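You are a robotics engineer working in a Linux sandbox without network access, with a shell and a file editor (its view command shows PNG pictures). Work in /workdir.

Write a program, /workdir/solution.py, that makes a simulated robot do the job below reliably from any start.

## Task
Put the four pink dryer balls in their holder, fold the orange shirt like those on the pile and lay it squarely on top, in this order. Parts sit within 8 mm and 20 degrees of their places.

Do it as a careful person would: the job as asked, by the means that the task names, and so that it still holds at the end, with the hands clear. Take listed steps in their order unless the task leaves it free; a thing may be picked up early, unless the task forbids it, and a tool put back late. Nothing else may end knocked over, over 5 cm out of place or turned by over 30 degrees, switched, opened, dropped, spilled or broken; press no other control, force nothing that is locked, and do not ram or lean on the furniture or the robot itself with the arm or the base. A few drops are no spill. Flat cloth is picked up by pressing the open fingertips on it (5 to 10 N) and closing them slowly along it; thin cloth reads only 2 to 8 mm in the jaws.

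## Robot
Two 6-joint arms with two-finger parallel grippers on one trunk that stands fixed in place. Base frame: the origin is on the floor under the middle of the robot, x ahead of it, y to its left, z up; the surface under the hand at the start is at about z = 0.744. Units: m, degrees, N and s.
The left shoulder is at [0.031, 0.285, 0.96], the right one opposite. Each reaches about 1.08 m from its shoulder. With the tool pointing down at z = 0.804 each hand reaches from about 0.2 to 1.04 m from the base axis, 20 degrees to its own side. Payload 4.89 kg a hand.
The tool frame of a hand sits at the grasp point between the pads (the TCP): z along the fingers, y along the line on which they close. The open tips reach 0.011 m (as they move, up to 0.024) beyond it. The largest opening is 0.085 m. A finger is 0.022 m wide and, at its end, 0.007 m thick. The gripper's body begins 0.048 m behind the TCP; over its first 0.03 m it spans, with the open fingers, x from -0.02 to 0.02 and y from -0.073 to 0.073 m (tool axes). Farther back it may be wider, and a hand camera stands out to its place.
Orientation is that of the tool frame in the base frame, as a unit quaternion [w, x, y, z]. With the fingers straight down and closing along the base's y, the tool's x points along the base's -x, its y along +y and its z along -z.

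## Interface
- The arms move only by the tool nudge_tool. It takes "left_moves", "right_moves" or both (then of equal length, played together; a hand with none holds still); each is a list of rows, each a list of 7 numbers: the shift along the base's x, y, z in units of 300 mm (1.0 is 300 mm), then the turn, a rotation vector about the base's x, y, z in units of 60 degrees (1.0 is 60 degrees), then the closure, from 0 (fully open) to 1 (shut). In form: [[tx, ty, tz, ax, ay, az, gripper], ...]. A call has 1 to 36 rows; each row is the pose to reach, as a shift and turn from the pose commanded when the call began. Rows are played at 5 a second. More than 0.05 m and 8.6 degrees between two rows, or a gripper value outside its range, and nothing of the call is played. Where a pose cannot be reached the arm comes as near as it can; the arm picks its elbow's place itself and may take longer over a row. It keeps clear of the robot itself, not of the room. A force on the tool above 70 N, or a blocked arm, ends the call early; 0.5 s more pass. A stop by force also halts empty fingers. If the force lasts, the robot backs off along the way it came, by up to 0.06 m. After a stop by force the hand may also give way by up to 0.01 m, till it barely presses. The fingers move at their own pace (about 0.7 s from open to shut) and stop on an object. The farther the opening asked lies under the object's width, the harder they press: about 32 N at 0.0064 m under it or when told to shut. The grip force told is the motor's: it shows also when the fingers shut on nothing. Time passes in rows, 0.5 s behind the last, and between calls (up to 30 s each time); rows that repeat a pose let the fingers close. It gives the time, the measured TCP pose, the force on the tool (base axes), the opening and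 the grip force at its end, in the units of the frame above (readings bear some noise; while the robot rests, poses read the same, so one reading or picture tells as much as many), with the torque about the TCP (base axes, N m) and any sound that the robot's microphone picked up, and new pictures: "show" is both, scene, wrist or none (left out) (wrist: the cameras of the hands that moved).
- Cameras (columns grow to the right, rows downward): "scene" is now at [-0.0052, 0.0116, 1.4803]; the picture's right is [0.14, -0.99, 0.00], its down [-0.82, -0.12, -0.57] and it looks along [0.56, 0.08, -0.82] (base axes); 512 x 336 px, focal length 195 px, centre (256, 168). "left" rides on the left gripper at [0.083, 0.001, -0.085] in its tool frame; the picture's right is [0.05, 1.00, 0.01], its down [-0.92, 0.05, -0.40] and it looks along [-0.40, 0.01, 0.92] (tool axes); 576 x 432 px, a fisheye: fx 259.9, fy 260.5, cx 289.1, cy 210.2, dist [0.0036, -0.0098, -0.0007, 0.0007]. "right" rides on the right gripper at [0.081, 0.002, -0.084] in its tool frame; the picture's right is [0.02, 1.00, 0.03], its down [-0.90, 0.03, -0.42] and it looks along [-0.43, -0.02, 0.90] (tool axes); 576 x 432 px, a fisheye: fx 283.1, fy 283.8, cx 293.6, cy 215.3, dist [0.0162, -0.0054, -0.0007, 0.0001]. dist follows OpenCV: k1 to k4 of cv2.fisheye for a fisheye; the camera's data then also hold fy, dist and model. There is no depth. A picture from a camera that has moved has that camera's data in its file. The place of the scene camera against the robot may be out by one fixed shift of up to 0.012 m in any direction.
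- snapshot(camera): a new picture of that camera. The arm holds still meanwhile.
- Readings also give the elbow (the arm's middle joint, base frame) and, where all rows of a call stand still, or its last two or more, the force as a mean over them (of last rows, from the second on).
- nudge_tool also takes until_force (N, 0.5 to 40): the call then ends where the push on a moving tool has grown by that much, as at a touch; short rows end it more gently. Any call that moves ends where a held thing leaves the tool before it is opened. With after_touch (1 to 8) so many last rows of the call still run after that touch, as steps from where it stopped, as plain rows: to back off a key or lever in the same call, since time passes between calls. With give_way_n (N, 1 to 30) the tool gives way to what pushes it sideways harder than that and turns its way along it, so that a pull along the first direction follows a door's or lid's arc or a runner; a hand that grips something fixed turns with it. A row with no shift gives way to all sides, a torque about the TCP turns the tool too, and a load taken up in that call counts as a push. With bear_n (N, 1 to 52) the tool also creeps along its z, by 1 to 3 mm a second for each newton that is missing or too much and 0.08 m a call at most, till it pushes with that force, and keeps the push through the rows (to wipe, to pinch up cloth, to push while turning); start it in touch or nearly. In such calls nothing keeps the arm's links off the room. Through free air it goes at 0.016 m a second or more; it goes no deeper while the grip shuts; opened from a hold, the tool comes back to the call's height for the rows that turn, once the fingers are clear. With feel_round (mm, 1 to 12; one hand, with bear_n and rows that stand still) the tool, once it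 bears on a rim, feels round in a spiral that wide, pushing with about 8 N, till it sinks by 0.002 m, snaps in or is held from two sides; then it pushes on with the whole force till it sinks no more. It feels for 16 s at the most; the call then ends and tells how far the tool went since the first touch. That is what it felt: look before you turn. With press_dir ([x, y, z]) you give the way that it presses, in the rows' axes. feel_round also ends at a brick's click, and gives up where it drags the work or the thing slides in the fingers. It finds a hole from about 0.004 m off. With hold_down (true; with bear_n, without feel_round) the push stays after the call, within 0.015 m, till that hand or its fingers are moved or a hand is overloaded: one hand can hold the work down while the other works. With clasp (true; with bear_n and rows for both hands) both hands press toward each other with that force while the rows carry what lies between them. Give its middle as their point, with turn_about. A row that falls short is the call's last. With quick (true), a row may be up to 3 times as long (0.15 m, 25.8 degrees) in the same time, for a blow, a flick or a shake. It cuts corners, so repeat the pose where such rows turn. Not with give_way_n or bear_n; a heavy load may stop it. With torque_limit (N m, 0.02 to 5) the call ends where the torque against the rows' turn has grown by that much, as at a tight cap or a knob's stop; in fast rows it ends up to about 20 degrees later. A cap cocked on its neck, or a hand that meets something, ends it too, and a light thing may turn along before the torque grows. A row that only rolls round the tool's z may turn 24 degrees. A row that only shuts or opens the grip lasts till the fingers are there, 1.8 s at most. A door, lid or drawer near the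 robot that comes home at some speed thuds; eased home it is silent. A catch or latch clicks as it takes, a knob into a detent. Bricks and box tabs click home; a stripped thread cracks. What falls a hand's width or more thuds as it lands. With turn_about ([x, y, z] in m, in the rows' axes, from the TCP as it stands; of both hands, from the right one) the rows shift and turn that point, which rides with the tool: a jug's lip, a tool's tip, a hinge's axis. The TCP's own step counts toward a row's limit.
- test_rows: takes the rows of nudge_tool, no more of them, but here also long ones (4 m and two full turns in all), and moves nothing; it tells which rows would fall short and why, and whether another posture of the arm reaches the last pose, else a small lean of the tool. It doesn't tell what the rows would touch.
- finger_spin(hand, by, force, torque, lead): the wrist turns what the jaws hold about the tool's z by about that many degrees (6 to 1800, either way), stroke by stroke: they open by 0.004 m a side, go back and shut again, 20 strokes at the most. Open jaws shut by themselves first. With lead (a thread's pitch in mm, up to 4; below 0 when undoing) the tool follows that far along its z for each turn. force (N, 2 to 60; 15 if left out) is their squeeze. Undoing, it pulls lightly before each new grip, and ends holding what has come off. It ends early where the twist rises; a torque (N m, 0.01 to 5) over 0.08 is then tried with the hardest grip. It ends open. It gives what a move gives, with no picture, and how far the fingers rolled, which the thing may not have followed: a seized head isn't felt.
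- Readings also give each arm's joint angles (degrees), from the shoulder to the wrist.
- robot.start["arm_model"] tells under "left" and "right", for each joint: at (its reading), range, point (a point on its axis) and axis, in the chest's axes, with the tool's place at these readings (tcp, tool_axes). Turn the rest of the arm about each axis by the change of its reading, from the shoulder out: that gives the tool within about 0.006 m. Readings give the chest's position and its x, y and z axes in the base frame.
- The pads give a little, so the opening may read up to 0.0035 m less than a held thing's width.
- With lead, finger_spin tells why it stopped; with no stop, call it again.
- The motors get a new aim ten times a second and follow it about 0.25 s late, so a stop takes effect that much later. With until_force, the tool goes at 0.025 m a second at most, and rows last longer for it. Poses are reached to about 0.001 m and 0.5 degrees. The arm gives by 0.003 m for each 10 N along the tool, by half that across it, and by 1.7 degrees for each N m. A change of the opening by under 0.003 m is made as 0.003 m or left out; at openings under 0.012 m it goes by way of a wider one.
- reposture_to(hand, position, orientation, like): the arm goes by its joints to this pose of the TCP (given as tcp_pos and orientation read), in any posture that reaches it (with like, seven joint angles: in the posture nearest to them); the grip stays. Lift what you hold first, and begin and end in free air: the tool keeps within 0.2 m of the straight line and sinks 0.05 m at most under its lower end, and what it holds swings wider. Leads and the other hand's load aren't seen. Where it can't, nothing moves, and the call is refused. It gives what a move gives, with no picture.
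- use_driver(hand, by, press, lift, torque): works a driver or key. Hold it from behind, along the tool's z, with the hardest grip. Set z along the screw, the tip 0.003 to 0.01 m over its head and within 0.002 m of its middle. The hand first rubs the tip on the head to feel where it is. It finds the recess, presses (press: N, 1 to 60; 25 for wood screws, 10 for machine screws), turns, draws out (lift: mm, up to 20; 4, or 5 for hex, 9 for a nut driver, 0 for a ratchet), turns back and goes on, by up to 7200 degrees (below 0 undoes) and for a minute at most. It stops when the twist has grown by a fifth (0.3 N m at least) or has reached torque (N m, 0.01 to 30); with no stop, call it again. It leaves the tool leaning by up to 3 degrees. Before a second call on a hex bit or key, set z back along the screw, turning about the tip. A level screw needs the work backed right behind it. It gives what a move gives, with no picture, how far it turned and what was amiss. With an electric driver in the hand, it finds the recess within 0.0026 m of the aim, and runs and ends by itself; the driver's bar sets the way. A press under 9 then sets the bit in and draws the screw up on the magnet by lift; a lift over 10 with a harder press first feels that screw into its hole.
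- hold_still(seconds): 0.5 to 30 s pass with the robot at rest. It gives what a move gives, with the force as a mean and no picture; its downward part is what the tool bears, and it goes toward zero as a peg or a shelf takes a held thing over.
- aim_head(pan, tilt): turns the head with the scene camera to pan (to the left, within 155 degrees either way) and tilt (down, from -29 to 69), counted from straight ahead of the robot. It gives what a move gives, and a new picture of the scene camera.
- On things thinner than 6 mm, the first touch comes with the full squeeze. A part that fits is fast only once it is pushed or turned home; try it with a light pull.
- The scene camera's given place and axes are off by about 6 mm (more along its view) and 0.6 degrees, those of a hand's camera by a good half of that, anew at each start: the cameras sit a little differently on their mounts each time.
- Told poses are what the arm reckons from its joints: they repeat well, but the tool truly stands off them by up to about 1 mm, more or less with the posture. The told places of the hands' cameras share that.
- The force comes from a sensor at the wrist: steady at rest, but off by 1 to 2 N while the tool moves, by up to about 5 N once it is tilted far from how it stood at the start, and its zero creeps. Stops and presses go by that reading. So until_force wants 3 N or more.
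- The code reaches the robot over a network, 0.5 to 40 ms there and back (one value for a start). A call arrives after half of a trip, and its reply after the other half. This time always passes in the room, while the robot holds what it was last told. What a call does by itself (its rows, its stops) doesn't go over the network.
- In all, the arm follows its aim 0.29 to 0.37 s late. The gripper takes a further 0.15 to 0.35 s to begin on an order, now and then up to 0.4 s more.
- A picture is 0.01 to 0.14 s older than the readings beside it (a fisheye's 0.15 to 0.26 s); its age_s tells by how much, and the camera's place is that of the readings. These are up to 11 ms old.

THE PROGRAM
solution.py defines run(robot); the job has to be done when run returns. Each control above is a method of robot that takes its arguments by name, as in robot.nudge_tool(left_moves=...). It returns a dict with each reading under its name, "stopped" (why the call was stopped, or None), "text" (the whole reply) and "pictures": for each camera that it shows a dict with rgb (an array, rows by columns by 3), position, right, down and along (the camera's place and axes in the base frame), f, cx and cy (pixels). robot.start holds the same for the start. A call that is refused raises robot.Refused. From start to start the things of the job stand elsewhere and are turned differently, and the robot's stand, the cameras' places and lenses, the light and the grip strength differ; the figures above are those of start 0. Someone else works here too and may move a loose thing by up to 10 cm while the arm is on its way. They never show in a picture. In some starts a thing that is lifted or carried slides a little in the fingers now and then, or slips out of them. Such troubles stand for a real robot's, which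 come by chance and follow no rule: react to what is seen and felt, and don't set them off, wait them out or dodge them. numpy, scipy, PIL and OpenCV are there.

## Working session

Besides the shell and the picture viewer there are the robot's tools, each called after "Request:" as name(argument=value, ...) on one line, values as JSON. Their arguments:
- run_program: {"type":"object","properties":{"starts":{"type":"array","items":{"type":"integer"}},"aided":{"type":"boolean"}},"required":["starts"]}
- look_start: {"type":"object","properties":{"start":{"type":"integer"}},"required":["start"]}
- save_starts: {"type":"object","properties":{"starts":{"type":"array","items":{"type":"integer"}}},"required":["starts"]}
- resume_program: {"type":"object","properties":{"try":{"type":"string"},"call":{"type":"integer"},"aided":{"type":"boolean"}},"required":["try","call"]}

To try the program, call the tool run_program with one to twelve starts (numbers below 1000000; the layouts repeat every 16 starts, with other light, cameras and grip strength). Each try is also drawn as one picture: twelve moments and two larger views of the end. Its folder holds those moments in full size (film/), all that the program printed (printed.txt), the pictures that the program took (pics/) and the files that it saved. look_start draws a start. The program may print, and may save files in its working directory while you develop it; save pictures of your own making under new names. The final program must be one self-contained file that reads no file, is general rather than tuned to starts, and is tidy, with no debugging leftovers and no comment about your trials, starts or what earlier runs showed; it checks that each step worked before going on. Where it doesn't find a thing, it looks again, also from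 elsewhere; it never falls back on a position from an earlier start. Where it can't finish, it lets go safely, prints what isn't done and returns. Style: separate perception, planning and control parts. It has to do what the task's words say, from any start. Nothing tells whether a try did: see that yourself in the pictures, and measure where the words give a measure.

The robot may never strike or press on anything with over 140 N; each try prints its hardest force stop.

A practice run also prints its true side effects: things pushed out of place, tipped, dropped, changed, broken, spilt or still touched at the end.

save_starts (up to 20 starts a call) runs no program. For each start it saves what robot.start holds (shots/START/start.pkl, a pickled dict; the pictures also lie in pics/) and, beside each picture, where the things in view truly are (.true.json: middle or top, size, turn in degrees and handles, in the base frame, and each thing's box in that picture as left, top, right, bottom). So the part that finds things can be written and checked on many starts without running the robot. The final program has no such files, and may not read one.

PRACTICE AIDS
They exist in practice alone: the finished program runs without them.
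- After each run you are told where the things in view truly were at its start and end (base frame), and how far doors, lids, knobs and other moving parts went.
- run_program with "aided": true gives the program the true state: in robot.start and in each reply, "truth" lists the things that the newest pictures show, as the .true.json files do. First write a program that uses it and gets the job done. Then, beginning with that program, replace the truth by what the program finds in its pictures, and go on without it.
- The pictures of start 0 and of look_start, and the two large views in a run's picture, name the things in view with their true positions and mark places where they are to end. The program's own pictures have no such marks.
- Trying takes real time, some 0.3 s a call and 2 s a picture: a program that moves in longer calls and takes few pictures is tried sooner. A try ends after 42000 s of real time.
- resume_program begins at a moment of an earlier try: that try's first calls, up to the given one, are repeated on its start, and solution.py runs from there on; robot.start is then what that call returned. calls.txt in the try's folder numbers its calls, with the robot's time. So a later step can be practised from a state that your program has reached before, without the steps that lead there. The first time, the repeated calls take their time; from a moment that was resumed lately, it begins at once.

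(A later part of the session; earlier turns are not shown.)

```bash
cd /workdir/dev && cat src/12_percept_shirt.py src/20_plan.py
```

```text
# The shirt's own axes: u runs across it from its middle, v from the armpits toward the hem.
NECK_POINT = np.array([0.048, -0.177])
CUFF = np.array([0.395, -0.04])
ARMPIT = np.array([0.157, 0.0])
WAIST = np.array([0.135, 0.105])
HEM_CORNER = np.array([0.123, 0.195])
CLEAR_NECKLINE = 0.6
NEAT_WITHIN = 0.025
PILE_ROUNDING = 0.002  # how far the rounded sides of the pile bulge beyond its fitted rectangle


def cloth_mask(coloured, grid, table):
    """The cloth on the table, without the gaps of highlights and without thin lines like the wooden rim."""
    margin = table.margin(grid.places())
    mask = cv2.morphologyEx((coloured > 0.5).astype(np.uint8), cv2.MORPH_OPEN, grid.disc(0.006))
    mask = cv2.morphologyEx(mask, cv2.MORPH_CLOSE, grid.disc(0.01))
    core = cv2.morphologyEx(mask, cv2.MORPH_OPEN, grid.disc(0.016)) * (margin > 0.016)
    return mask & cv2.dilate(core, grid.disc(0.026)) & (margin > 0.003)


class Silhouette:
    """A shirt as it lies on the table, seen from above, with its outline at height z."""

    def __init__(self, view, table, centre, z, colour="orange"):
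        self.view, self.table, self.z = view, table, z
        self.grid = grid = Grid(centre, 0.55, 0.002)
        mask = cloth_mask(view.from_above(view.colour(colour), grid, z), grid, table)
        found = outlines(mask)
        self.mask = cv2.drawContours(np.zeros_like(mask), found[:1], -1, 1, -1)
        self.area = self.mask.sum() * grid.cell ** 2
        self.places = grid.places()[self.mask > 0]
        self.outline = grid.to_base(found[0][:, 0]) if found else np.zeros((0, 2))
        inside = cv2.distanceTransform(self.mask, cv2.DIST_L2, 5)
        outside = cv2.distanceTransform(1 - self.mask, cv2.DIST_L2, 5)
        self.depths = (inside - outside - (self.mask - 0.5)) * grid.cell

    def depth(self, places):
        """How far places lie inside the outline."""
        cells = self.grid.to_cells(np.atleast_2d(places))
        return map_coordinates(self.depths, [cells[..., 1], cells[..., 0]], order=1, mode="nearest")

    def outermost(self, way, inset, near=None, radius=np.inf):
        """The place farthest along `way` of those that lie `inset` inside the outline."""
        places = self.places[self.depth(self.places) >= inset]
        merit = places @ unit(way)
        if near is not None:
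            merit -= 10 * np.maximum(np.linalg.norm(places - near, axis=1) - radius, 0)
        return places[merit > merit.max() - 0.002].mean(0)

    def fit(self, edges, frame):
        """Adjust `frame` till `edges` lie on the outline; also tells the share of them that does."""
        def misses(state):
            return np.append(self.depth(Frame(state[:2], *state[2:]).to_base(edges)), 0.06 * (state[3] - 1))

        found = least_squares(misses, [*frame.origin, frame.yaw, frame.scale], loss="cauchy",
                              f_scale=0.005, x_scale=[0.01, 0.01, 4.0, 0.05])
        return Frame(found.x[:2], wrap(found.x[2]), found.x[3]), np.mean(np.abs(found.fun) < 0.01)

    def rectangle(self, yaw):
        """The rectangle that follows most of the outline, its first side roughly along `yaw`."""
        frame = Frame(self.places.mean(0), yaw + wrap(cv2.minAreaRect(self.outline.astype(np.float32))[2] - yaw, 90))
        size = np.sqrt(12) * frame.to_local(self.places).std(0)[::-1]
        found = least_squares(lambda state: box_distance(Box(state[:2], state[2:4], state[4]), self.outline),
                              [*frame.origin, *size, frame.yaw], loss="soft_l1", f_scale=0.004,
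                              x_scale=[0.01, 0.01, 0.01, 0.01, 4.0]).x
        return Box(found[:2], found[2:4] + self.grid.cell, found[4])

    def span(self, frame, v_from, v_to):
        """How far the outline reaches to the left and to the right between two lines across it."""
        local = frame.to_local(self.outline)
        across = local[(local[:, 1] > v_from) & (local[:, 1] < v_to), 0]
        if not len(across):
            raise Setback("the shirt is not where it was laid")
        return {"left": across.max(), "right": across.min()}

    def far_end(self, anchor, among=True):
        """A place just inside the end that is farthest from `anchor`, and the way inward."""
        away = np.linalg.norm(self.places - anchor, axis=1) * among
        end = self.places[away.argmax()]
        near_end = np.linalg.norm(self.places - end, axis=1) < 0.08
        tip = self.places[near_end & (away > away.max() - 0.04)].mean(0)
        inner = self.places[np.linalg.norm(self.places - tip, axis=1) < 0.07].mean(0)
        return tip, yaw_of(inner - tip)


def find_hem(shape, yaw):
    """The shirt's axes, by a hem that lies roughly toward `yaw`; None if there is no such hem."""
    edges = along(mirrored([WAIST, HEM_CORNER]), 0.01)
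    guesses = []
    for index in range(0, len(shape.outline) if shape.area > 0.02 else 0, 4):
        facing = yaw_of(left_of(shape.outline[index] - shape.outline[index - 70]))
        if abs(wrap(facing - yaw)) < 50:
            guesses.append(Frame(shape.outline[index - 35] - HEM_CORNER[1] * heading(facing), facing))
    guesses.sort(key=lambda frame: np.minimum(np.abs(shape.depth(frame.to_base(edges))), 0.025).sum())
    fits = [shape.fit(edges, frame) for frame in guesses[:3]]
    fits = [(share, frame) for frame, share in fits if share > 0.75 and 0.85 < frame.scale < 1.12]
    return max(fits, key=lambda fit: fit[0])[1] if fits else None


def hem_lies_free(shape, frame, room):
    """Whether both corners of a hem stand out of the outline, with bare table beside them."""
    if frame is None:
        return False
    corners, beside = (frame.to_base(mirrored([HEM_CORNER * scale])) for scale in ((1, 1), (1.35, 0.9)))
    return (shape.depth(corners).min() > -0.025 and shape.depth(beside).max() < -0.015
            and room(corners).min() > 0 and room(shape.places.mean(0)) > 0.05)


def find_neck(shape, frame):
    """The middle between the collar's two points; None unless both stand out of the outline."""
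    us, vs = np.arange(-0.11, 0.11, 0.002), np.arange(-0.07, -0.22, -0.0005)
    inside = shape.depth(frame.to_base(np.stack(np.meshgrid(us, vs), -1))) > 0
    top = vs[inside.cumprod(0).sum(0) - 1]
    prominence = (np.roll(top, 9) + np.roll(top, -9)) / 2 - top
    pairs = [(a, a + span) for span in range(38, 55) for a in range(9, len(us) - 9 - span)
             if abs(top[a] - top[a + span]) < 0.025 and 0.002 < top[a + span // 2] - top[[a, a + span]].mean() < 0.02]
    pair = list(max(pairs, key=lambda ends: prominence[list(ends)].min(), default=()))
    if not pair or prominence[pair].min() < 0.003:
        return None
    return frame.to_base([us[pair].mean(), top[pair].mean()])


def find_body(shape, yaw):
    """The shirt's axes by hem and collar; None unless it lies out straight between them."""
    hem = find_hem(shape, yaw)
    top = hem and find_neck(shape, hem)
    if top is None:
        return None
    bottom = hem.to_base([0, HEM_CORNER[1]])
    scale = distance(top, bottom) / (HEM_CORNER[1] - NECK_POINT[1])
    frame = Frame(bottom + scale * HEM_CORNER[1] * unit(top - bottom), yaw_of(bottom - top), scale)
    return frame if abs(wrap(frame.yaw - hem.yaw)) < 9 else None


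def find_hem_corner(shape, frame, side, inset):
    return shape.outermost([side, 1] @ frame.axes, inset, frame.to_base(HEM_CORNER * [side, 1]), 0.06)


def find_body_hold(shape, room, bearing):
    """A place on the shirt's body toward `bearing`, away from other things; None if there is none."""
    offsets = shape.places - shape.places.mean(0)
    usable = (shape.depth(shape.places) > 0.018) & (room(shape.places) > 0.07)
    merit = offsets @ heading(bearing) - 3 * np.maximum(np.linalg.norm(offsets, axis=1) - 0.13, 0)
    return shape.places[usable][merit[usable].argmax()] if usable.any() else None


def find_cuff(shape, frame, side):
    """A place just inside the end of a sleeve, and the way inward from it."""
    return shape.far_end(frame.to_base([0, 0.1]), side * frame.to_local(shape.places)[:, 0] > 0.03)


def sleeve_spread(shape, frame, side):
    """Whether a sleeve lies out to its side up to the cuff."""
    cuff = find_cuff(shape, frame, side)[0]
    reach, v = frame.to_local(cuff) * [side, 1]
    return (reach > CUFF[0] - 0.06 or shape.table.margin(cuff) < 0.035) and -0.085 < v - CUFF[1] < 0.06


def sleeve_turned_under(shape, frame, side):
    """Whether a trailing sleeve comes out from under its shoulder, whose edge then shades it."""
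    us, vs = np.meshgrid(np.arange(0.085, 0.19, 0.002), np.arange(-0.16, -0.085, 0.001))
    darkest = 0.0
    for slope in np.arange(-0.2, 0.9, 0.1):
        lines = frame.to_base(np.dstack([side * us, vs + slope * (us - 0.135)]))
        before, on, after = (shape.view.sample(shape.view.light, lines + offset * frame.axes[1], shape.table.z + 0.008)
                             for offset in (0.005, 0.0, -0.007))
        on_sleeve = (shape.depth(lines - 0.012 * frame.axes[1]) > 0.004) & (shape.depth(lines - 0.035 * frame.axes[1]) > 0)
        for shade, inside in zip(cv2.blur(0.75 * before + 0.25 * after - on, (3, 1)), on_sleeve):
            if inside.sum() >= 10:
                darkest = max(darkest, np.sort(shade[inside])[inside.sum() // 4])
    return darkest > 0.065


def find_sleeve_end(shape, frame, side):
    """A place to pinch near the outer end of a spread sleeve, short of a cuff that lies bent."""
    local = frame.to_local(shape.places[shape.table.margin(shape.places) > 0.01]) * [side, 1]
    u = local[:, 0].max() - 0.032
    end, forearm = (local[np.abs(local[:, 0] - line) < 0.003, 1] for line in (u, u - 0.04))
    play = max(np.ptp(end) / 2 - 0.022, 0)
    return frame.to_base([side * u, np.clip(forearm.mean(), end.mean() - play, end.mean() + play)])


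def collar_contrast(view, z, middle, yaw):
    """How clearly the rim of a front collar's dark U shows inside an edge that faces `yaw`."""
    light = cv2.GaussianBlur(view.light, (0, 0), 0.7)
    angles = np.radians(np.arange(-55, 56, 5))
    depths = np.array([0.034, 0.043, 0.052, 0.061])[:, None]
    arcs = np.dstack([(depths + 0.007) * np.sin(angles), -depths * np.cos(angles)])
    contrasts = []
    for place in Frame(middle, yaw).to_base(Grid((0.0, -0.017), 0.015, 0.003).places().reshape(-1, 2)):
        inside, rim, outside = np.diff(view.sample(light, Frame(place, yaw).to_base(arcs), z), axis=0)
        contrasts.append(np.percentile(rim - (inside + outside) / 2, 30))
    return max(contrasts)


def find_neckline(view, z, frame, width, depths):
    """How clearly the front neckline's thin arch shows, from 0 to 1, and its lowest point.

    That point is given in `frame`, whose origin is on the shirt's top edge; it is sought
    within `width` of the middle and between two `depths`.
    """
    cell = 0.0007
    local = np.stack(np.meshgrid(np.arange(-0.08, 0.08, cell), np.arange(0.0, 0.15, cell)), -1)
    light = cv2.GaussianBlur(view.sample(view.light, frame.to_base(local), z), (0, 0), 1.0)
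    seams = np.minimum(cv2.morphologyEx(light, cv2.MORPH_BLACKHAT, np.ones((7, 1))) / 0.05, 1)
    sought = (np.abs(local[..., 0]) < width) & (local[..., 1] > depths[0]) & (local[..., 1] < depths[1])
    scores = []
    for radius, slope in product((0.02, 0.025, 0.03, 0.036, 0.043), (-0.12, 0.0, 0.12)):
        us = np.linspace(-1, 1, 41) * min(radius, 0.03)
        arch = np.round(np.c_[us, slope * us - us ** 2 / (2 * radius)] / cell + 50).astype(np.int32)
        kernel = cv2.polylines(np.zeros((101, 101), np.float32), [arch], False, 1)
        scores.append(cv2.filter2D(seams, -1, kernel / kernel.sum())[sought])
    scores = np.max(scores, axis=0)
    return scores.max(), local[sought][scores.argmax()]


def shows_front(view, table, frame):
    """Whether the flat shirt lies with the deep side of its collar up."""
    top = Frame(frame.to_base([0, NECK_POINT[1]]), frame.yaw)
    return find_neckline(view, table.z + 0.004, top, 0.012, (0.042, 0.075))[0] > CLEAR_NECKLINE


def fold_flaw(shape, packet, pile):
    """What keeps the folded shirt from being like those on the pile; None if nothing does."""
    if np.abs(packet.size - pile.size).max() > NEAT_WITHIN:
        return "the folded shirt is not of the size of those on the pile"
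    if np.percentile(box_distance(packet, shape.outline), 99) > 0.014:
        return "something sticks out of the folded shirt"
    top = Frame(edge_middle(packet, 1), packet.yaw + 180)
    if find_neckline(shape.view, shape.z + 0.016, top, 0.025, (0.025, 0.07))[0] < CLEAR_NECKLINE:
        return "the collar does not show in the middle on top"
    return None


def stack_flaw(shape, packet, pile, spare):
    """What keeps the shirt from lying neatly on the pile, with so much to `spare`; None if nothing does."""
    low, high = np.percentile(Frame(pile.centre, pile.yaw).to_local(shape.outline), (2, 98), axis=0)
    overhang = np.array([-low, high]) - pile.size[::-1] / 2 - PILE_ROUNDING
    if np.abs(overhang).max() > NEAT_WITHIN - spare or abs(wrap(packet.yaw - pile.yaw)) > 10:
        return "the shirt does not lie squarely on the pile"
    return fold_flaw(shape, packet, pile)


def find_top_shirt(view, table, near):
    """The pile's top shirt in a view from above, its yaw toward its collar; None if it isn't clear."""
    shape = Silhouette(view, table, near, table.z + PILE_HEIGHT - 0.012, "green")
    if not 0.02 < shape.area < 0.05:
        return None
    box = shape.rectangle(0.0)
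    turned = [Box(box.centre, np.roll(box.size, k), wrap(box.yaw + 90 * k)) for k in range(4)]
    contrasts = [collar_contrast(view, table.z + PILE_HEIGHT, edge_middle(box, 1), box.yaw) for box in turned]
    second, first = np.sort(contrasts)[-2:]
    return turned[np.argmax(contrasts)] if first > second + 0.04 else None


def hanging_length(view, hand_pos, table_z):
    """How far the shirt hangs below a hand, judged on the upright plane through that hand."""
    across = at(left_of(unit(hand_pos[:2] - view.pos[:2])), 0)
    drops, sides = np.arange(0, hand_pos[2] - table_z, 0.004), np.arange(-0.16, 0.16, 0.004)
    pixels = view.project(hand_pos - drops[:, None, None] * UP + sides[None, :, None] * across)
    mask = cv2.remap(view.colour("orange"), pixels.astype(np.float32), None, cv2.INTER_LINEAR) > 0.5
    mask = cv2.morphologyEx(mask.astype(np.uint8), cv2.MORPH_OPEN, np.ones((4, 4)))
    blobs = (drops[outline[:, 0, 1]] for outline in outlines(mask))
    return next((blob.max() for blob in blobs if blob.min() < 0.4), 0.0)


# ======================================================================================
# Planning
# ======================================================================================

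ARM_BASE = {hand: np.array([0.06, 0.42 * SIDE[hand], 0.96]) for hand in HANDS}
UPPER_ARM, FOREARM, WRIST_LINK, HAND_LENGTH = 0.425, 0.392, 0.1, 0.242
SHOULDER_OFFSET, WRIST_OFFSET = 0.138, 0.134
SELF_CLEARANCE, HEAD_CLEARANCE, ARM_CLEARANCE, TRUNK_FRONT = 0.022, 0.03, 0.035, 0.17
BEARABLE_STRAIN = 0.008

# The neck and the head as spheres (x, y, z, radius).
HEAD_SPHERES = np.array([(-0.08, 0.0, z, 0.035) for z in np.linspace(0.9, 1.3, 7)] + [(-0.1, 0.0, 1.5, 0.13)])
# The spheres that cover the links of an arm, as (share of the way along the link, radius).
LINK_SPHERES = [np.array(spheres) for spheres in (
    [(0.0, 0.066), (0.5, 0.066), (1.0, 0.066)],                                   # column
    [(0.06, 0.083), (0.3, 0.052), (0.45, 0.052), (0.6, 0.052), (0.91, 0.112)],    # upper arm
    [(0.0, 0.075)] + [(share, 0.05) for share in np.linspace(0.2, 1, 8)],         # forearm
    [(0.33, 0.049), (0.67, 0.049)],                                               # wrist's offset
    [(0.0, 0.047), (0.5, 0.046), (1.0, 0.046)],                                   # wrist's link
    [(-0.08, 0.042), (0.2, 0.043), (0.4, 0.043), (0.65, 0.06), (1.0, 0.02)],      # hand
    [(1.0, 0.036)])]                                                              # camera

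Posture = namedtuple("Posture", "stretch pitch swing roll inner wrist knuckle")


def posture(hand, pos, rot):
    """Elbow-up solution of an arm: shoulder-to-wrist distance, wrist angles and wrist places."""
    knuckle = pos - HAND_LENGTH * rot[:, 2]
    offset = knuckle - ARM_BASE[hand]
    radius = max(np.hypot(offset[0], offset[1]), WRIST_OFFSET + 1e-6)
    ahead = at(heading(yaw_of(offset) + SIDE[hand] * np.degrees(np.arcsin(WRIST_OFFSET / radius))), 0)
    across = at(left_of(ahead), 0)
    forward, sideways, upward = rot[:, 2] @ ahead, rot[:, 2] @ across, rot[2, 2]
    link = unit(forward * UP - upward * ahead)
    wrist = knuckle - WRIST_LINK * link
    out, height = (wrist - ARM_BASE[hand]) @ ahead, wrist[2] - ARM_BASE[hand][2]
    stretch = np.hypot(out, height) * np.sign(out)
    bend = (stretch ** 2 + FOREARM ** 2 - UPPER_ARM ** 2) / (2 * abs(stretch) * FOREARM + 1e-9)
    forearm = 90 - yaw_of((out, height)) + np.degrees(np.arccos(np.clip(bend, -1, 1)))
    return Posture(stretch, forearm + yaw_of((-upward, forward)),
                   np.degrees(np.arcsin(np.clip(sideways, -1, 1))),
                   yaw_of((-link @ rot[:, 0], link @ rot[:, 1])), -SIDE[hand] * across, wrist, knuckle)


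def reaches(hand, pos, rot, spare=0.015):
    arm = posture(hand, pos, rot)
    return (0.17 < arm.stretch < UPPER_ARM + FOREARM - spare and arm.pitch < 265
            and abs(arm.swing) < 70 and abs(arm.roll) < 165)


def within_reach(hand, pose):
    """The pose, drawn level toward the shoulder if the arm is too short for it."""
    for _ in range(6):
        arm = posture(hand, pose.pos, pose.rot)
        excess = arm.stretch + 0.01 - UPPER_ARM - FOREARM
        if excess < 0.001:
            break
        pose = pose._replace(pos=pose.pos + excess * at(unit((ARM_BASE[hand] - arm.wrist)[:2]), 0))
    return pose


def link_spheres(hand, pose, arm):
    """For each link of an arm, the spheres (x, y, z, radius) that cover it."""
    base, forearm_end = ARM_BASE[hand], arm.wrist - WRIST_OFFSET * arm.inner
    chord = unit(forearm_end - base)
    out = min((arm.stretch ** 2 + UPPER_ARM ** 2 - FOREARM ** 2) / (2 * abs(arm.stretch) + 1e-9), UPPER_ARM)
    upper_arm = out * chord + np.sqrt(UPPER_ARM ** 2 - out ** 2) * unit(UP - chord[2] * chord)
    shoulder = base + SHOULDER_OFFSET * arm.inner
    links = ((base - 0.16 * UP, base), (shoulder, shoulder + upper_arm), (base + upper_arm, forearm_end),
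             (forearm_end, arm.wrist), (arm.wrist, arm.knuckle), (arm.knuckle, pose.pos),
             (pose.pos, pose.pos + pose.rot @ [0.07, 0.0, -0.1]))
    return [np.hstack([start + spheres[:, :1] * (end - start), spheres[:, 1:]])
            for (start, end), spheres in zip(links, LINK_SPHERES)]


def arm_spheres(hand, pose):
    return np.vstack(link_spheres(hand, pose, posture(hand, pose.pos, pose.rot)))


def clearance(spheres, others):
    return (cdist(spheres[:, :3], others[:, :3]) - spheres[:, 3:] - others[:, 3]).min()


def strain(hand, pose, ground):
    """Zero where an arm takes a pose freely; `ground(places, radii)` is the height of what lies below."""
    arm = posture(hand, pose.pos, pose.rot)
    on_hand = pose.pos + np.array([(0.088, 0, -0.09), (0, 0.068, -0.055), (0, -0.068, -0.055)]) @ pose.rot.T
    bulges = np.array([arm.wrist, arm.wrist - WRIST_OFFSET * arm.inner, arm.knuckle, *on_hand])
    radii = np.array([0.085, 0.065, 0.07, 0.04, 0.006, 0.006])
    links = link_spheres(hand, pose, arm)
    root, end = np.vstack(links[:2]), np.vstack(links[4:])
    return max(0.0, (ground(bulges, radii) + radii - bulges[:, 2]).max(),
               arm.stretch + 0.015 - UPPER_ARM - FOREARM, 0.2 - arm.stretch, (arm.pitch - 260) / 500,
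               (abs(arm.swing) - 66) / 500, (abs(arm.roll) - 165) / 500, SELF_CLEARANCE - clearance(root, end),
               HEAD_CLEARANCE - clearance(root, HEAD_SPHERES),
               np.minimum(TRUNK_FRONT - end[:, 0], 0.5 - np.abs(end[:, 1])).max())


def clash(*arms):
    """Zero where arms, given as spheres, keep clear of each other."""
    return max(0.0, ARM_CLEARANCE - clearance(*arms)) if len(arms) == 2 else 0.0


def joint_strain(poses, ground):
    """Zero where the hands take their poses freely at the same time."""
    return max(clash(*(arm_spheres(*item) for item in poses.items())),
               *(strain(*item, ground) for item in poses.items()))


def easiest(hand, poses, ground):
    """The first of some poses that the arm takes freely, or else the least strained one."""
    tried = []
    for pose in poses:
        tried.append((strain(hand, pose, ground), pose))
        if tried[-1][0] == 0:
            break
    return min(tried, key=lambda option: option[0])[1]


def cheapest(options, surcharge):
    """The best of some (cost, option), with a `surcharge(option)` worked out only where it matters."""
    best = np.inf, None
    for cost, option in sorted(options, key=lambda entry: entry[0]):
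        if cost >= best[0]:
            break
        best = min(best, (cost + surcharge(option), option), key=lambda entry: entry[0])
    return best


def in_step(paths):
    """Turns a path for each hand into steps that the hands take together."""
    return [dict(zip(paths, poses)) for poses in zip(*paths.values())]


def outward_yaw(hand, place):
    """The way an arm points when its hand is over a place."""
    offset = np.asarray(place[:2]) - ARM_BASE[hand][:2]
    ratio = WRIST_OFFSET / max(np.linalg.norm(offset), 0.2)
    return yaw_of(offset) + SIDE[hand] * np.degrees(np.arcsin(ratio))


def viewpoint(hand, target, height, yaw=None, slant=0.12, spare=0):
    """A pose that puts the hand's camera as nearly over `target` as the arm allows.

    `spare` degrees more of the picture are kept for what lies on the near side of it.
    """
    yaw = outward_yaw(hand, target) if yaw is None else yaw
    for back in np.arange(slant * height, 0.6, 0.02):
        angle = np.degrees(np.arctan2(back, height))
        for lean in np.arange(min(max(angle - 20, 0), angle - spare), angle - spare + 1, 5):
            rot = tool_axes(yaw, lean)
            pos = target + at(-back * heading(yaw), height) - rot @ [0.082, 0.0, -0.085]
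            if reaches(hand, pos, rot):
                return Pose(pos, rot)
    return Pose(target + height * UP, tool_axes(yaw))


def holder_cells(holder):
    reach = (holder.size.mean() - 0.004) / 4 * np.sqrt(2)
    return [holder.centre + reach * heading(holder.yaw + 45 + 90 * k) for k in range(4)]


def best_orientation(hand, pos, cost_of_yaw, most_lean):
    """The cheapest orientation with level jaws that reaches `pos` and the air above it."""
    best, least = None, np.inf
    outward = outward_yaw(hand, pos)
    for yaw in outward + np.arange(-90, 91, 7.5):
        for lean in np.arange(0, most_lean + 1, 5):
            rot = tool_axes(yaw, lean)
            if reaches(hand, pos, rot) and reaches(hand, pos + 0.06 * UP, rot):
                cost = cost_of_yaw(yaw) + lean / 30 + abs(yaw - outward) / 150
                if cost < least:
                    best, least = rot, cost
                break
    return best


def plan_ball_grasp(hand, ball, room):
    """Orientation whose open fingers stay clear; `room` tells the free distance at places."""
    def crowding(yaw):
        spots = ball[:2] + np.outer([-0.065, -0.045, 0.045, 0.065], left_of(heading(yaw)))
        return max(0.0, 0.035 - room(spots).min()) / 0.01
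    return best_orientation(hand, ball, crowding, 30)


def plan_ball_release(hand, cell, holder):
    """Orientation that puts the fingers in a cell's corners, between its neighbours."""
    return best_orientation(hand, cell, lambda yaw: (wrap(yaw - holder.yaw - 45, 90) / 35) ** 2, 55)
```

```bash
cd /workdir/dev && cat src/22_plan_shirt.py
```

```text
def leaned(hand, tips, rot, gap=0.0):
    """A pose with the fingertips at `tips`, swung outward from `rot` no more than reaching needs."""
    axis = at(-left_of(heading(outward_yaw(hand, tips))), 0)
    homeward = at(unit(ARM_BASE[hand][:2] - tips[:2]), 0)
    for short in np.arange(0, 0.3, 0.02):
        for angle in range(0, int(np.interp(tips[2] - NOMINAL_TABLE_Z, (0.01, 0.25), (41, 101))), 5):
            pose = tips_pose(tips + short * homeward, turn(axis, angle) @ rot, gap)
            if reaches(hand, *pose[:2], 0.02):
                return pose
    return tips_pose(tips, rot, gap)


def tips_pose(tips, rot, gap):
    """The pose that has the lowest edge of the fingertips at the height of `tips`."""
    return Pose(tips + FINGER_WIDTH / 2 * abs(rot[2, 0]) * UP - tip_reach(gap) * rot[:, 2], rot, gap)


def level_jaws(hand, tips, yaw, gap):
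    """A pose whose jaws close level, as nearly across `yaw` as reaching allows."""
    outward = outward_yaw(hand, tips)
    for share in (0.0, 0.25, 0.5, 0.75, 1.0):
        for lean in range(0, 41, 5):
            pose = tips_pose(tips, tool_axes(yaw + share * wrap(outward - yaw), lean), gap)
            if reaches(hand, *pose[:2]):
                return pose
    return pose


def edge_axes(inward, tilt, camera_side):
    """Jaws one over the other, for an edge: the tips swing toward the yaw `inward` by `tilt`.

    The camera is to the left (`camera_side` 1) or to the right (-1) of that way.
    """
    return tool_axes(inward - 90 * camera_side, 0.0, tilt * camera_side)


def lower_tip_pose(tip, rot, gap):
    """The pose that has the outer edge of the lower fingertip at `tip`."""
    return tips_pose(tip + (gap / 2 + FINGER_THICKNESS) * np.sign(rot[2, 1]) * rot[:, 1], rot, gap)


def nearest_yaw(hand, place, yaw, swing=0.0):
    """Of the two yaws that close the jaws along the same line, the easier one to `swing` from."""
    best = outward_yaw(hand, place) - np.clip(swing / 2, -68, 68)
    return best + wrap(yaw - best, 180)


def nearer_hand(*places):
    return min(HANDS, key=lambda hand: max(distance(ARM_BASE[hand][:2], place[:2]) for place in places))


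def reach_cost(hand, places, height=0.0):
    """Zero where a hand works at ease at a height over the table; steep where it cannot."""
    radius = np.linalg.norm(places - ARM_BASE[hand][:2], axis=-1)
    limit = np.interp(height, (0.0, 0.4, 0.6, 0.82), (1.04, 1.03, 0.98, 0.85))
    return (np.maximum(radius - limit + 0.17, 0) + 20 * np.maximum(radius - limit, 0)
            + 5 * np.maximum(0.38 - radius, 0))


def crowding_cost(free, wanted):
    """Grows as cloth comes nearer than `wanted` to other things or to the table's edges."""
    return np.maximum(wanted - free, 0) + 60 * np.maximum(0.015 - free, 0)


def table_places(table, step=0.02):
    deep, aside = np.meshgrid(np.arange(0.02, table.DEPTH, step), np.arange(0.05, 1.1, step))
    return table.corner + deep.reshape(-1, 1) * table.inward + aside.reshape(-1, 1) * table.rightward


def covering(outline):
    """Places along an outline and inside it, dense enough to miss no obstacle."""
    inner = [place for place in Grid((0.0, 0.0), 0.5, 0.1).places().reshape(-1, 2)
             if cv2.pointPolygonTest(outline.astype(np.float32), tuple(place), True) > 0.02]
    return np.vstack([along([*outline, outline[0]], 0.06), inner])


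Trail = namedtuple("Trail", "cost holder start end")


def plan_trail(table, room, holder, length=0.42):
    """A stroke that trails the hanging shirt's tip out on the table, toward the free hand."""
    options = []
    starts = table_places(table)
    for swing in (0, -20, 20):
        way = SIDE[holder] * heading(table.yaw + 90 + swing)
        track = starts[:, None] + np.linspace(0, length, 7)[:, None] * way
        cost = (crowding_cost(np.minimum(room(track), table.margin(track)).min(1) - 0.11, 0.08)
                + reach_cost(holder, starts, 0.82) + reach_cost(holder, track[:, -1], 0.5)
                + 2 * reach_cost(OTHER[holder], track[:, 2]) + 0.05 * np.abs(track[:, 1, 1]) + abs(swing) / 2000)
        options.append(Trail(cost.min(), holder, *track[cost.argmin(), [0, -1]]))
    return min(options, key=lambda option: option.cost)


def plan_frame(table, room, lying, swept, wrists, grips):
    """The best axes for the shirt on the table, with its hem away from the robot.

    In those axes the outline `lying` has to be on the table, `swept` clear of other things and
    `wrists` clear of the wall; `grips` are the left hand's (u, v, height), which the right hand mirrors.
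    """
    origins, options = table_places(table), []
    for swing in range(-40, 57, 6):
        frame = Frame(origins[:, None], table.yaw + swing)
        cost = (crowding_cost(room(frame.to_base(covering(swept))).min(1), 0.05)
                + 0.7 * np.maximum(0.01 - table.margin(frame.to_base(swept)), 0).sum(1)
                + crowding_cost(table.margin(frame.to_base(lying)).min(1), 0.04)
                + 3 * crowding_cost(table.DEPTH - table.depth_of(frame.to_base(wrists)).max(1), 0.1)
                + 0.05 * np.abs(origins[:, 1]) + abs(frame.yaw) / 1500)
        for hand in HANDS:
            for u, v, height in grips:
                cost += reach_cost(hand, frame.to_base([SIDE[hand] * u, v])[:, 0], height)
        options += [(cost[index], Frame(origins[index], frame.yaw)) for index in np.argsort(cost)[:40]]

    def crossing(frame):
        return max(clash(*(arm_spheres(hand, leaned(hand, at(frame.to_base([SIDE[hand] * u, v]), table.z + height),
                                                    tool_axes(frame.yaw))) for hand in HANDS))
                   for u, v, height in grips if u > 0.1)

    return cheapest(options, lambda frame: 40 * crossing(frame))[1]


def plan_cuff_frame(table, room):
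    """Where the shirt is laid while it is held by both cuffs."""
    return plan_frame(table, room, mirrored([(0.25, 0), (0.14, 0.21)]),
                      mirrored([(0.43, -0.03), (0.43, 0.16), (0.2, 0.34)]), mirrored([(0.38, 0.3)]),
                      [(0.38, 0, 0), (0.38, 0.3, 0.33), (0.11, 0.18, 0)])


def plan_fold_frame(table, room):
    """Where the shirt is spread out and folded."""
    return plan_frame(table, room, mirrored([(0.06, -0.2), (0.16, -0.16), (0.27, -0.05), (0.27, 0.0), (0.14, 0.21)]),
                      mirrored([(0.24, -0.28), (0.39, -0.1), (0.39, 0.02), (0.2, 0.22)]), mirrored([(0.27, 0.17)]),
                      [(0.11, 0.185, 0), (0.105, -0.33, 0.49), (0.16, -0.22, 0), (0.36, -0.02, 0), (0.06, 0.17, 0)])


# How a trailing sleeve is spread: its final bearing from the armpit and the cuff's outward turn.
Spreading = namedtuple("Spreading", "bearing swing")
FROM_OVER, FROM_UNDER = Spreading(-10, 10), Spreading(-17, 220)


def spreading_path(hand, frame, cuff, yaw, table, way):
    """(place, height, swing) that take a cuff, pinched at `yaw`, out to where the sleeve lies at ease."""
    side = SIDE[hand]
    start = frame.to_local(cuff) * [side, 1] - ARMPIT
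    length = distance(CUFF, ARMPIT) - 0.03
    if table.margin(cuff) < 0.035:
        length = np.clip(np.linalg.norm(start) - 0.03, 0.13, length)

    def place(share, reach):
        bearing = yaw_of(start) + share * (way.bearing - yaw_of(start))
        return frame.to_base((ARMPIT + reach * length * heading(bearing)) * [side, 1])

    free = 152 + side * wrap(yaw - outward_yaw(hand, cuff)) + side * (
        outward_yaw(hand, cuff) - outward_yaw(hand, place(1, 1)))
    swing = -side * min(way.swing * (yaw_of(start) < -50), free)
    steps = ((0.25, 0.75, 0.08), (0.8, 0.68, 0.1), (1.0, 0.9, 0.04), (1.0, 1.0, 0.012), (1.0, 0.98, 0.003))
    return [(place(share, reach), height, swing * share) for share, reach, height in steps]


def turning_path(start, end, floor):
    """(place, height) of the arc that folds cloth over, halfway between two places."""
    middle, radius = (start + end) / 2, distance(start, end) / 2
    return [(middle + out * (start - middle), floor + up * radius)
            for out, up in ((0.94, 0.33), (0.3, 0.84), (-0.33, 0.87), (-0.82, 0.48), (-1.0, 0.05))]


# A sleeve is taken across the back to v = ACROSS_V, and then turned toward the hem about a crease
# that is given by a point and its normal.
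ACROSS_V = -0.045
SLEEVE_CREASE = np.array([-0.053, -0.009]), heading(37)
SLEEVE_TURN = 68


def side_fold_path(frame, sleeve_end, half, pinch):
    """(place, height, swing) that fold a side over at `half` from the middle and lay its sleeve along it."""
    local = frame.to_local(sleeve_end)
    mirror = np.array([np.sign(local[0]), 1])
    start = local * mirror - [pinch / 2, 0]
    straight = ARMPIT + distance(start, ARMPIT) * unit(CUFF - ARMPIT)
    across = np.array([2 * half - straight[0], ACROSS_V])
    steps = [(*step, 0.0) for step in turning_path(start, across, 0.008)]
    point, normal = SLEEVE_CREASE
    beyond = (point - across) @ normal
    if beyond > 0.035:
        steps += [(*step, -SLEEVE_TURN * share * mirror[0]) for step, share
                  in zip(turning_path(across, across + 2 * beyond * normal, 0.012), (0.1, 0.4, 0.7, 0.95, 1.0))]
    return [(frame.to_base(place * mirror), height, swing) for place, height, swing in steps]


class Grip(namedtuple("Grip", "place depth inward camera_side slew", defaults=(0.0,))):
    """A hold `depth` inside an edge of the shirt, in its axes; the fingers point `slew` off `inward`."""

    def tip(self, frame, z, short=0.0):
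        """Where the fingertips are on their way in, `short` of the grip's depth."""
        way = heading(frame.yaw + self.inward + 0.7 * self.slew) / heading(0.7 * self.slew)[0]
        return at(frame.to_base(self.place) - short * (1 + abs(self.slew) / 300) * way, z)

    def axes(self, frame, tilt, droop):
        """The tool's axes, with the cloth sloping down from the fingers by `droop`."""
        return (turn(at(-frame.axes[0], 0), droop)
                @ edge_axes(frame.yaw + self.inward + self.slew, tilt, self.camera_side))


def grip_pose(hand, grip, frame, z, gap, ground, tilt, roll=None):
    """The pose for a grip, as near to `tilt` as the arm allows.

    `roll` turns the jaws about the fingers, as far as the wrist lets it; it is given as the
    angle and the wrist's roll to be expected there.
    """
    tip = grip.tip(frame, z)

    def pose(option):
        rot = grip.axes(frame, *option)
        if roll:
            rot = rot @ turn(UP, roll[0])
            wrist = roll[1] + wrap(posture(hand, *tips_pose(tip, rot, gap)[:2]).roll - roll[1])
            rot = rot @ turn(UP, np.clip(wrist, -160, 160) - wrist)
        return lower_tip_pose(tip, rot, gap) if gap else tips_pose(tip, rot, gap)

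    options = [(angle, droop) for angle in range(tilt, 27, -4) for droop in range(0, 51, 5)]
    options.sort(key=lambda option: tilt - option[0] + 0.8 * option[1])
    return easiest(hand, map(pose, options), ground)


SHOULDER_DEPTH, SIDE_DEPTH, COLLAR_DEPTH = 0.02, 0.03, 0.048


def side_grips(hand, place, slews):
    return [Grip(np.array(place), SIDE_DEPTH, -90 * SIDE[hand], -SIDE[hand], slew * SIDE[hand]) for slew in slews]


def awkwardness(*angles):
    """What it costs, beside a strain, to be off the best angles by so much."""
    return np.sum(np.square(angles)) / 1200 ** 2


def gripping_cost(hand, grip, frame, z, ground):
    pose = grip_pose(hand, grip, frame, z, 0.024, ground, 48)
    droop, tilt = np.degrees(np.arcsin(np.abs(pose.rot[2, :2])))
    return strain(hand, pose, ground) + awkwardness(2.5 * (48 - tilt), 2.5 * droop, grip.slew)


HalfFold = namedtuple("HalfFold", "grip rot path")
SHOULDER_SPREAD = 0.007


def plan_half_fold(hand, frame, u, start, end, z, ground):
    """A grip on a shoulder and the poses that turn it over, from v = `start` to v = `end`."""
    side = SIDE[hand]

    def middle_roll(camera_side):
        rot = edge_axes(frame.yaw - 90 * side, 48, camera_side) @ turn(UP, -90 * side)
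        return posture(hand, at(frame.to_base([u, 0]), z + 0.15), rot).roll

    camera_side = min((1, -1), key=lambda option: abs(middle_roll(option)) - 10 * side * option)
    slew = min(side_grips(hand, (u, end), range(0, 61, 10)),
               key=lambda grip: gripping_cost(hand, grip, frame, z + 0.02, ground)).slew

    def pose(share, rise, angle, tilt, gap=0.0):
        place = np.array([u + side * SHOULDER_SPREAD * min(2 * share, 1), start + share * (end - start)])
        grip = Grip(place, SHOULDER_DEPTH, -90 * side, camera_side, share * slew)
        return grip_pose(hand, grip, frame, z + rise * (end - start), gap, ground, tilt,
                         roll=(-side * angle, middle_roll(camera_side) + side * (90 - angle)))

    steps = ((0.03, 0.14, 15, 40), (0.2, 0.34, 50, 44), (0.47, 0.45, 90, 48), (0.75, 0.4, 130, 48),
             (0.93, 0.21, 165, 48), (1.0, 0.085, 180, 48))
    return HalfFold(Grip(np.array([u, start]), SHOULDER_DEPTH, -90 * side, camera_side), pose(0, 0, 0, 36, 0.014).rot,
                    [pose(*step) for step in steps])


# How the held edge of a packet goes from hanging to lying: the shares of the packet's length
# by which it is back and up, and the best tilt and droop of the fingers there.
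Stage = namedtuple("Stage", "back rise angles")
HANGING, SLOPING, LYING = Stage(1.0, 1.0, (40, 30)), Stage(0.25, 0.47, (50, 20)), Stage(0.0, 0.05, (50, 0))
PACKET_HEIGHT = 0.035
SLEW_DRIFT = 0.014  # how far a packet hangs away from a hand whose fingers are fully slewed

Carry = namedtuple("Carry", "grips rots rising crossing laying leaving")


def holding_pose(grip, packet, z, stage, angles):
    """The pose of a hand that holds a packet at a stage of laying it on a surface at height z."""
    frame, length = Frame(packet.centre, packet.yaw), grip.place[1] + packet.size[0] / 2
    tip = grip._replace(place=grip.place - [0, stage.back * length]).tip(frame, z + stage.rise * length)
    return lower_tip_pose(tip, grip.axes(frame, *angles), 0.008)._replace(gap=0.0)


def leaving_poses(grip, packet, z, rot):
    """The poses in which a hand opens and draws away from a packet that it has laid down."""
    steps = ((0.012, 0.007), (grip.depth + 0.012, 0.016), (grip.depth + 0.016, 0.07))
    return [lower_tip_pose(grip.tip(Frame(packet.centre, packet.yaw), z + rise, short), rot, 0.036)
            for short, rise in steps]


def holding_choices(hand, grip, packet, z, stage, ground, bias=0):
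    """(cost, tilt and droop, the arm's spheres) for the ways in which a hand can hold the packet."""
    def below(places, radii):
        on_packet = (stage is LYING) & (box_distance(packet, places) < radii - 0.01)
        return np.maximum(ground(places, radii), on_packet * (z + PACKET_HEIGHT))

    found = []
    for angles in product(range(0, 61, 10), range(-40, 61, 10)):
        poses = [holding_pose(grip, packet, z, stage, angles)]
        if stage is LYING:
            poses += leaving_poses(grip, packet, z, poses[0].rot)[1:]
        cost = max(strain(hand, pose, below) for pose in poses)
        if cost < BEARABLE_STRAIN:
            found.append((cost + awkwardness(*np.subtract(angles, stage.angles) - bias), angles,
                          np.vstack([arm_spheres(hand, pose) for pose in poses])))
    return found


def best_together(choices):
    """The cost and the angles of the best choice for each hand, with the arms clear of each other."""
    cost, best = cheapest(((sum(choice[0] for choice in pair), pair) for pair in product(*choices)),
                          lambda pair: clash(*(choice[2] for choice in pair)))
    return cost, best and [choice[1] for choice in best]


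def grip_pairs(places, packet, z, target, target_z, ground):
    """Grips on both sides of the packet, those first that are easiest to take and to lay on the target."""
    def options(hand):
        return [(grip, gripping_cost(hand, grip, Frame(packet.centre, packet.yaw), z, ground),
                 holding_choices(hand, grip, target, target_z, LYING, ground))
                for grip in side_grips(hand, places[hand], range(-60, 61, 20))]

    pairs = []
    for pair in product(*map(options, HANDS)):
        grips, costs, choices = zip(*pair)
        pairs.append((sum(costs) + best_together(choices)[0], dict(zip(HANDS, grips))))
    return [grips for cost, grips in sorted(pairs, key=lambda pair: pair[0]) if cost < 2 * BEARABLE_STRAIN]


def plan_carry(grips, packet, z, target, target_z, ground):
    """Poses that lift the packet till it hangs and lay it on the target; None if the arms cannot."""
    def box(share):
        return Box(packet.centre + share * (target.centre - packet.centre), packet.size,
                   packet.yaw + share * wrap(target.yaw - packet.yaw))

    def poses(share, level, stage, angles):
        return {hand: holding_pose(grips[hand], box(share), level, stage, pair) for hand, pair in zip(grips, angles)}

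    high, stations = max(z, target_z) + 0.025, (0.0, 0.45, 0.7, 0.85, 1.0)
    steps = [(0.0, z, SLOPING), *((share, high, HANGING) for share in stations),
             *((1.0, target_z, stage) for stage in (HANGING, SLOPING, LYING))]
    keys, biases = [], np.zeros((len(grips), 2))
    for share, level, stage in reversed(steps):
        keys.insert(0, best_together([holding_choices(hand, grips[hand], box(share), level, stage, ground, bias)
                                      for hand, bias in zip(grips, biases)])[1])
        if keys[0] is None:
            return None
        biases = np.subtract(keys[0], stage.angles) / 2
    shares = (1 - np.cos(np.linspace(0, np.pi, int(distance(packet.centre, target.centre) / 0.018) + 6))) / 2
    crossing = [poses(share, high, HANGING, interp1d(stations, keys[1:-3], axis=0)(share)) for share in shares[1:]]
    solved = [poses(*step, angles) for step, angles in zip(steps, keys)]
    rising, laying = solved[:2], solved[-3:]
    leaving = in_step({hand: leaving_poses(grips[hand], target, target_z, laying[-1][hand].rot) for hand in grips})
    taking = {hand: grip_pose(hand, grip, Frame(packet.centre, packet.yaw), z, 0.024, ground, 48)
              for hand, grip in grips.items()}
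    between = [{hand: halfway(a[hand], b[hand]) for hand in grips} for a, b in zip(solved, solved[1:])]
    if any(joint_strain(step, ground) > BEARABLE_STRAIN for step in (taking, *solved, *between, *crossing, *leaving)):
        return None
    return Carry(grips, {hand: pose.rot for hand, pose in taking.items()}, rising, crossing, laying, leaving)


def plan_side_carry(places, packet, z, target, target_z, ground):
    """The best carry with one hand at each of two places; None if there is none."""
    for grips in grip_pairs(places, packet, z, target, target_z, ground)[:12]:
        drift = SLEW_DRIFT * sum(SIDE[hand] * (grip.slew / 60) ** 2 for hand, grip in grips.items())
        aim = target._replace(centre=Frame(target.centre, target.yaw).to_base([drift, 0]))
        carry = plan_carry(grips, packet, z, aim, target_z, ground)
        if carry is not None:
            return carry
    return None


def parted(poses, by):
    """Poses with each hand's fingertips moved so far from the middle between them."""
    tips = {hand: (pose.pos + tip_reach(pose.gap) * pose.rot[:, 2])[:2] for hand, pose in poses.items()}
    middle = np.mean(list(tips.values()), axis=0)
    return {hand: pose._replace(pos=pose.pos + by * at(unit(tips[hand] - middle), 0)) for hand, pose in poses.items()}


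def collar_grip(hand, packet, target, depth=COLLAR_DEPTH):
    """A grip on the middle of the collar's edge, with the wrist far from its limits."""
    def roll(side):
        return max(abs(posture(hand, at(box.centre, NOMINAL_TABLE_Z), edge_axes(box.yaw + 180, 50, side)).roll)
                   for box in (packet, target))
    return Grip(np.array([0.0, packet.size[0] / 2 - depth]), depth, 180.0, min((1, -1), key=roll))


def stopovers(table, room, ground, packet, target, hand):
    """Free places on the table from which `hand` alone can take the packet by its collar, the best first."""
    places = table_places(table, 0.05)
    places = places[(room(places) > 0.17) & (table.margin(places) > 0.13)]
    for place in sorted(places, key=lambda place: distance(place, packet.centre)):
        box = Box(place, packet.size, packet.yaw + wrap(target.yaw - packet.yaw) / 2)
        lift = grip_pose(hand, collar_grip(hand, box, target, -0.03), Frame(place, box.yaw), table.z, FULL_GAP, ground, 48)
        if strain(hand, lift, ground) == 0 and abs(lift.rot[2, 1]) > 0.73:
            yield box


# Where a packet is thickest, in its own axes.
PATS = np.vstack([mirrored([(0.045, 0.015), (0.052, -0.04), (0.018, -0.042)]), [(0.0, -0.015)]])


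def plan_centring_stroke(packet, pile):
    """A stroke on the packet's leading side that draws it sideways to the pile's middle; None if it is there."""
    frame = Frame(pile.centre, pile.yaw)
    u, v = frame.to_local(packet.centre)
    if abs(u) < 0.009:
        return None
    reach = np.array([0.04, 0.04 + min(1.4 * abs(u) + 0.004, 0.03)])
    return frame.to_base(np.c_[u - np.sign(u) * reach, [v - 0.01] * 2])
```

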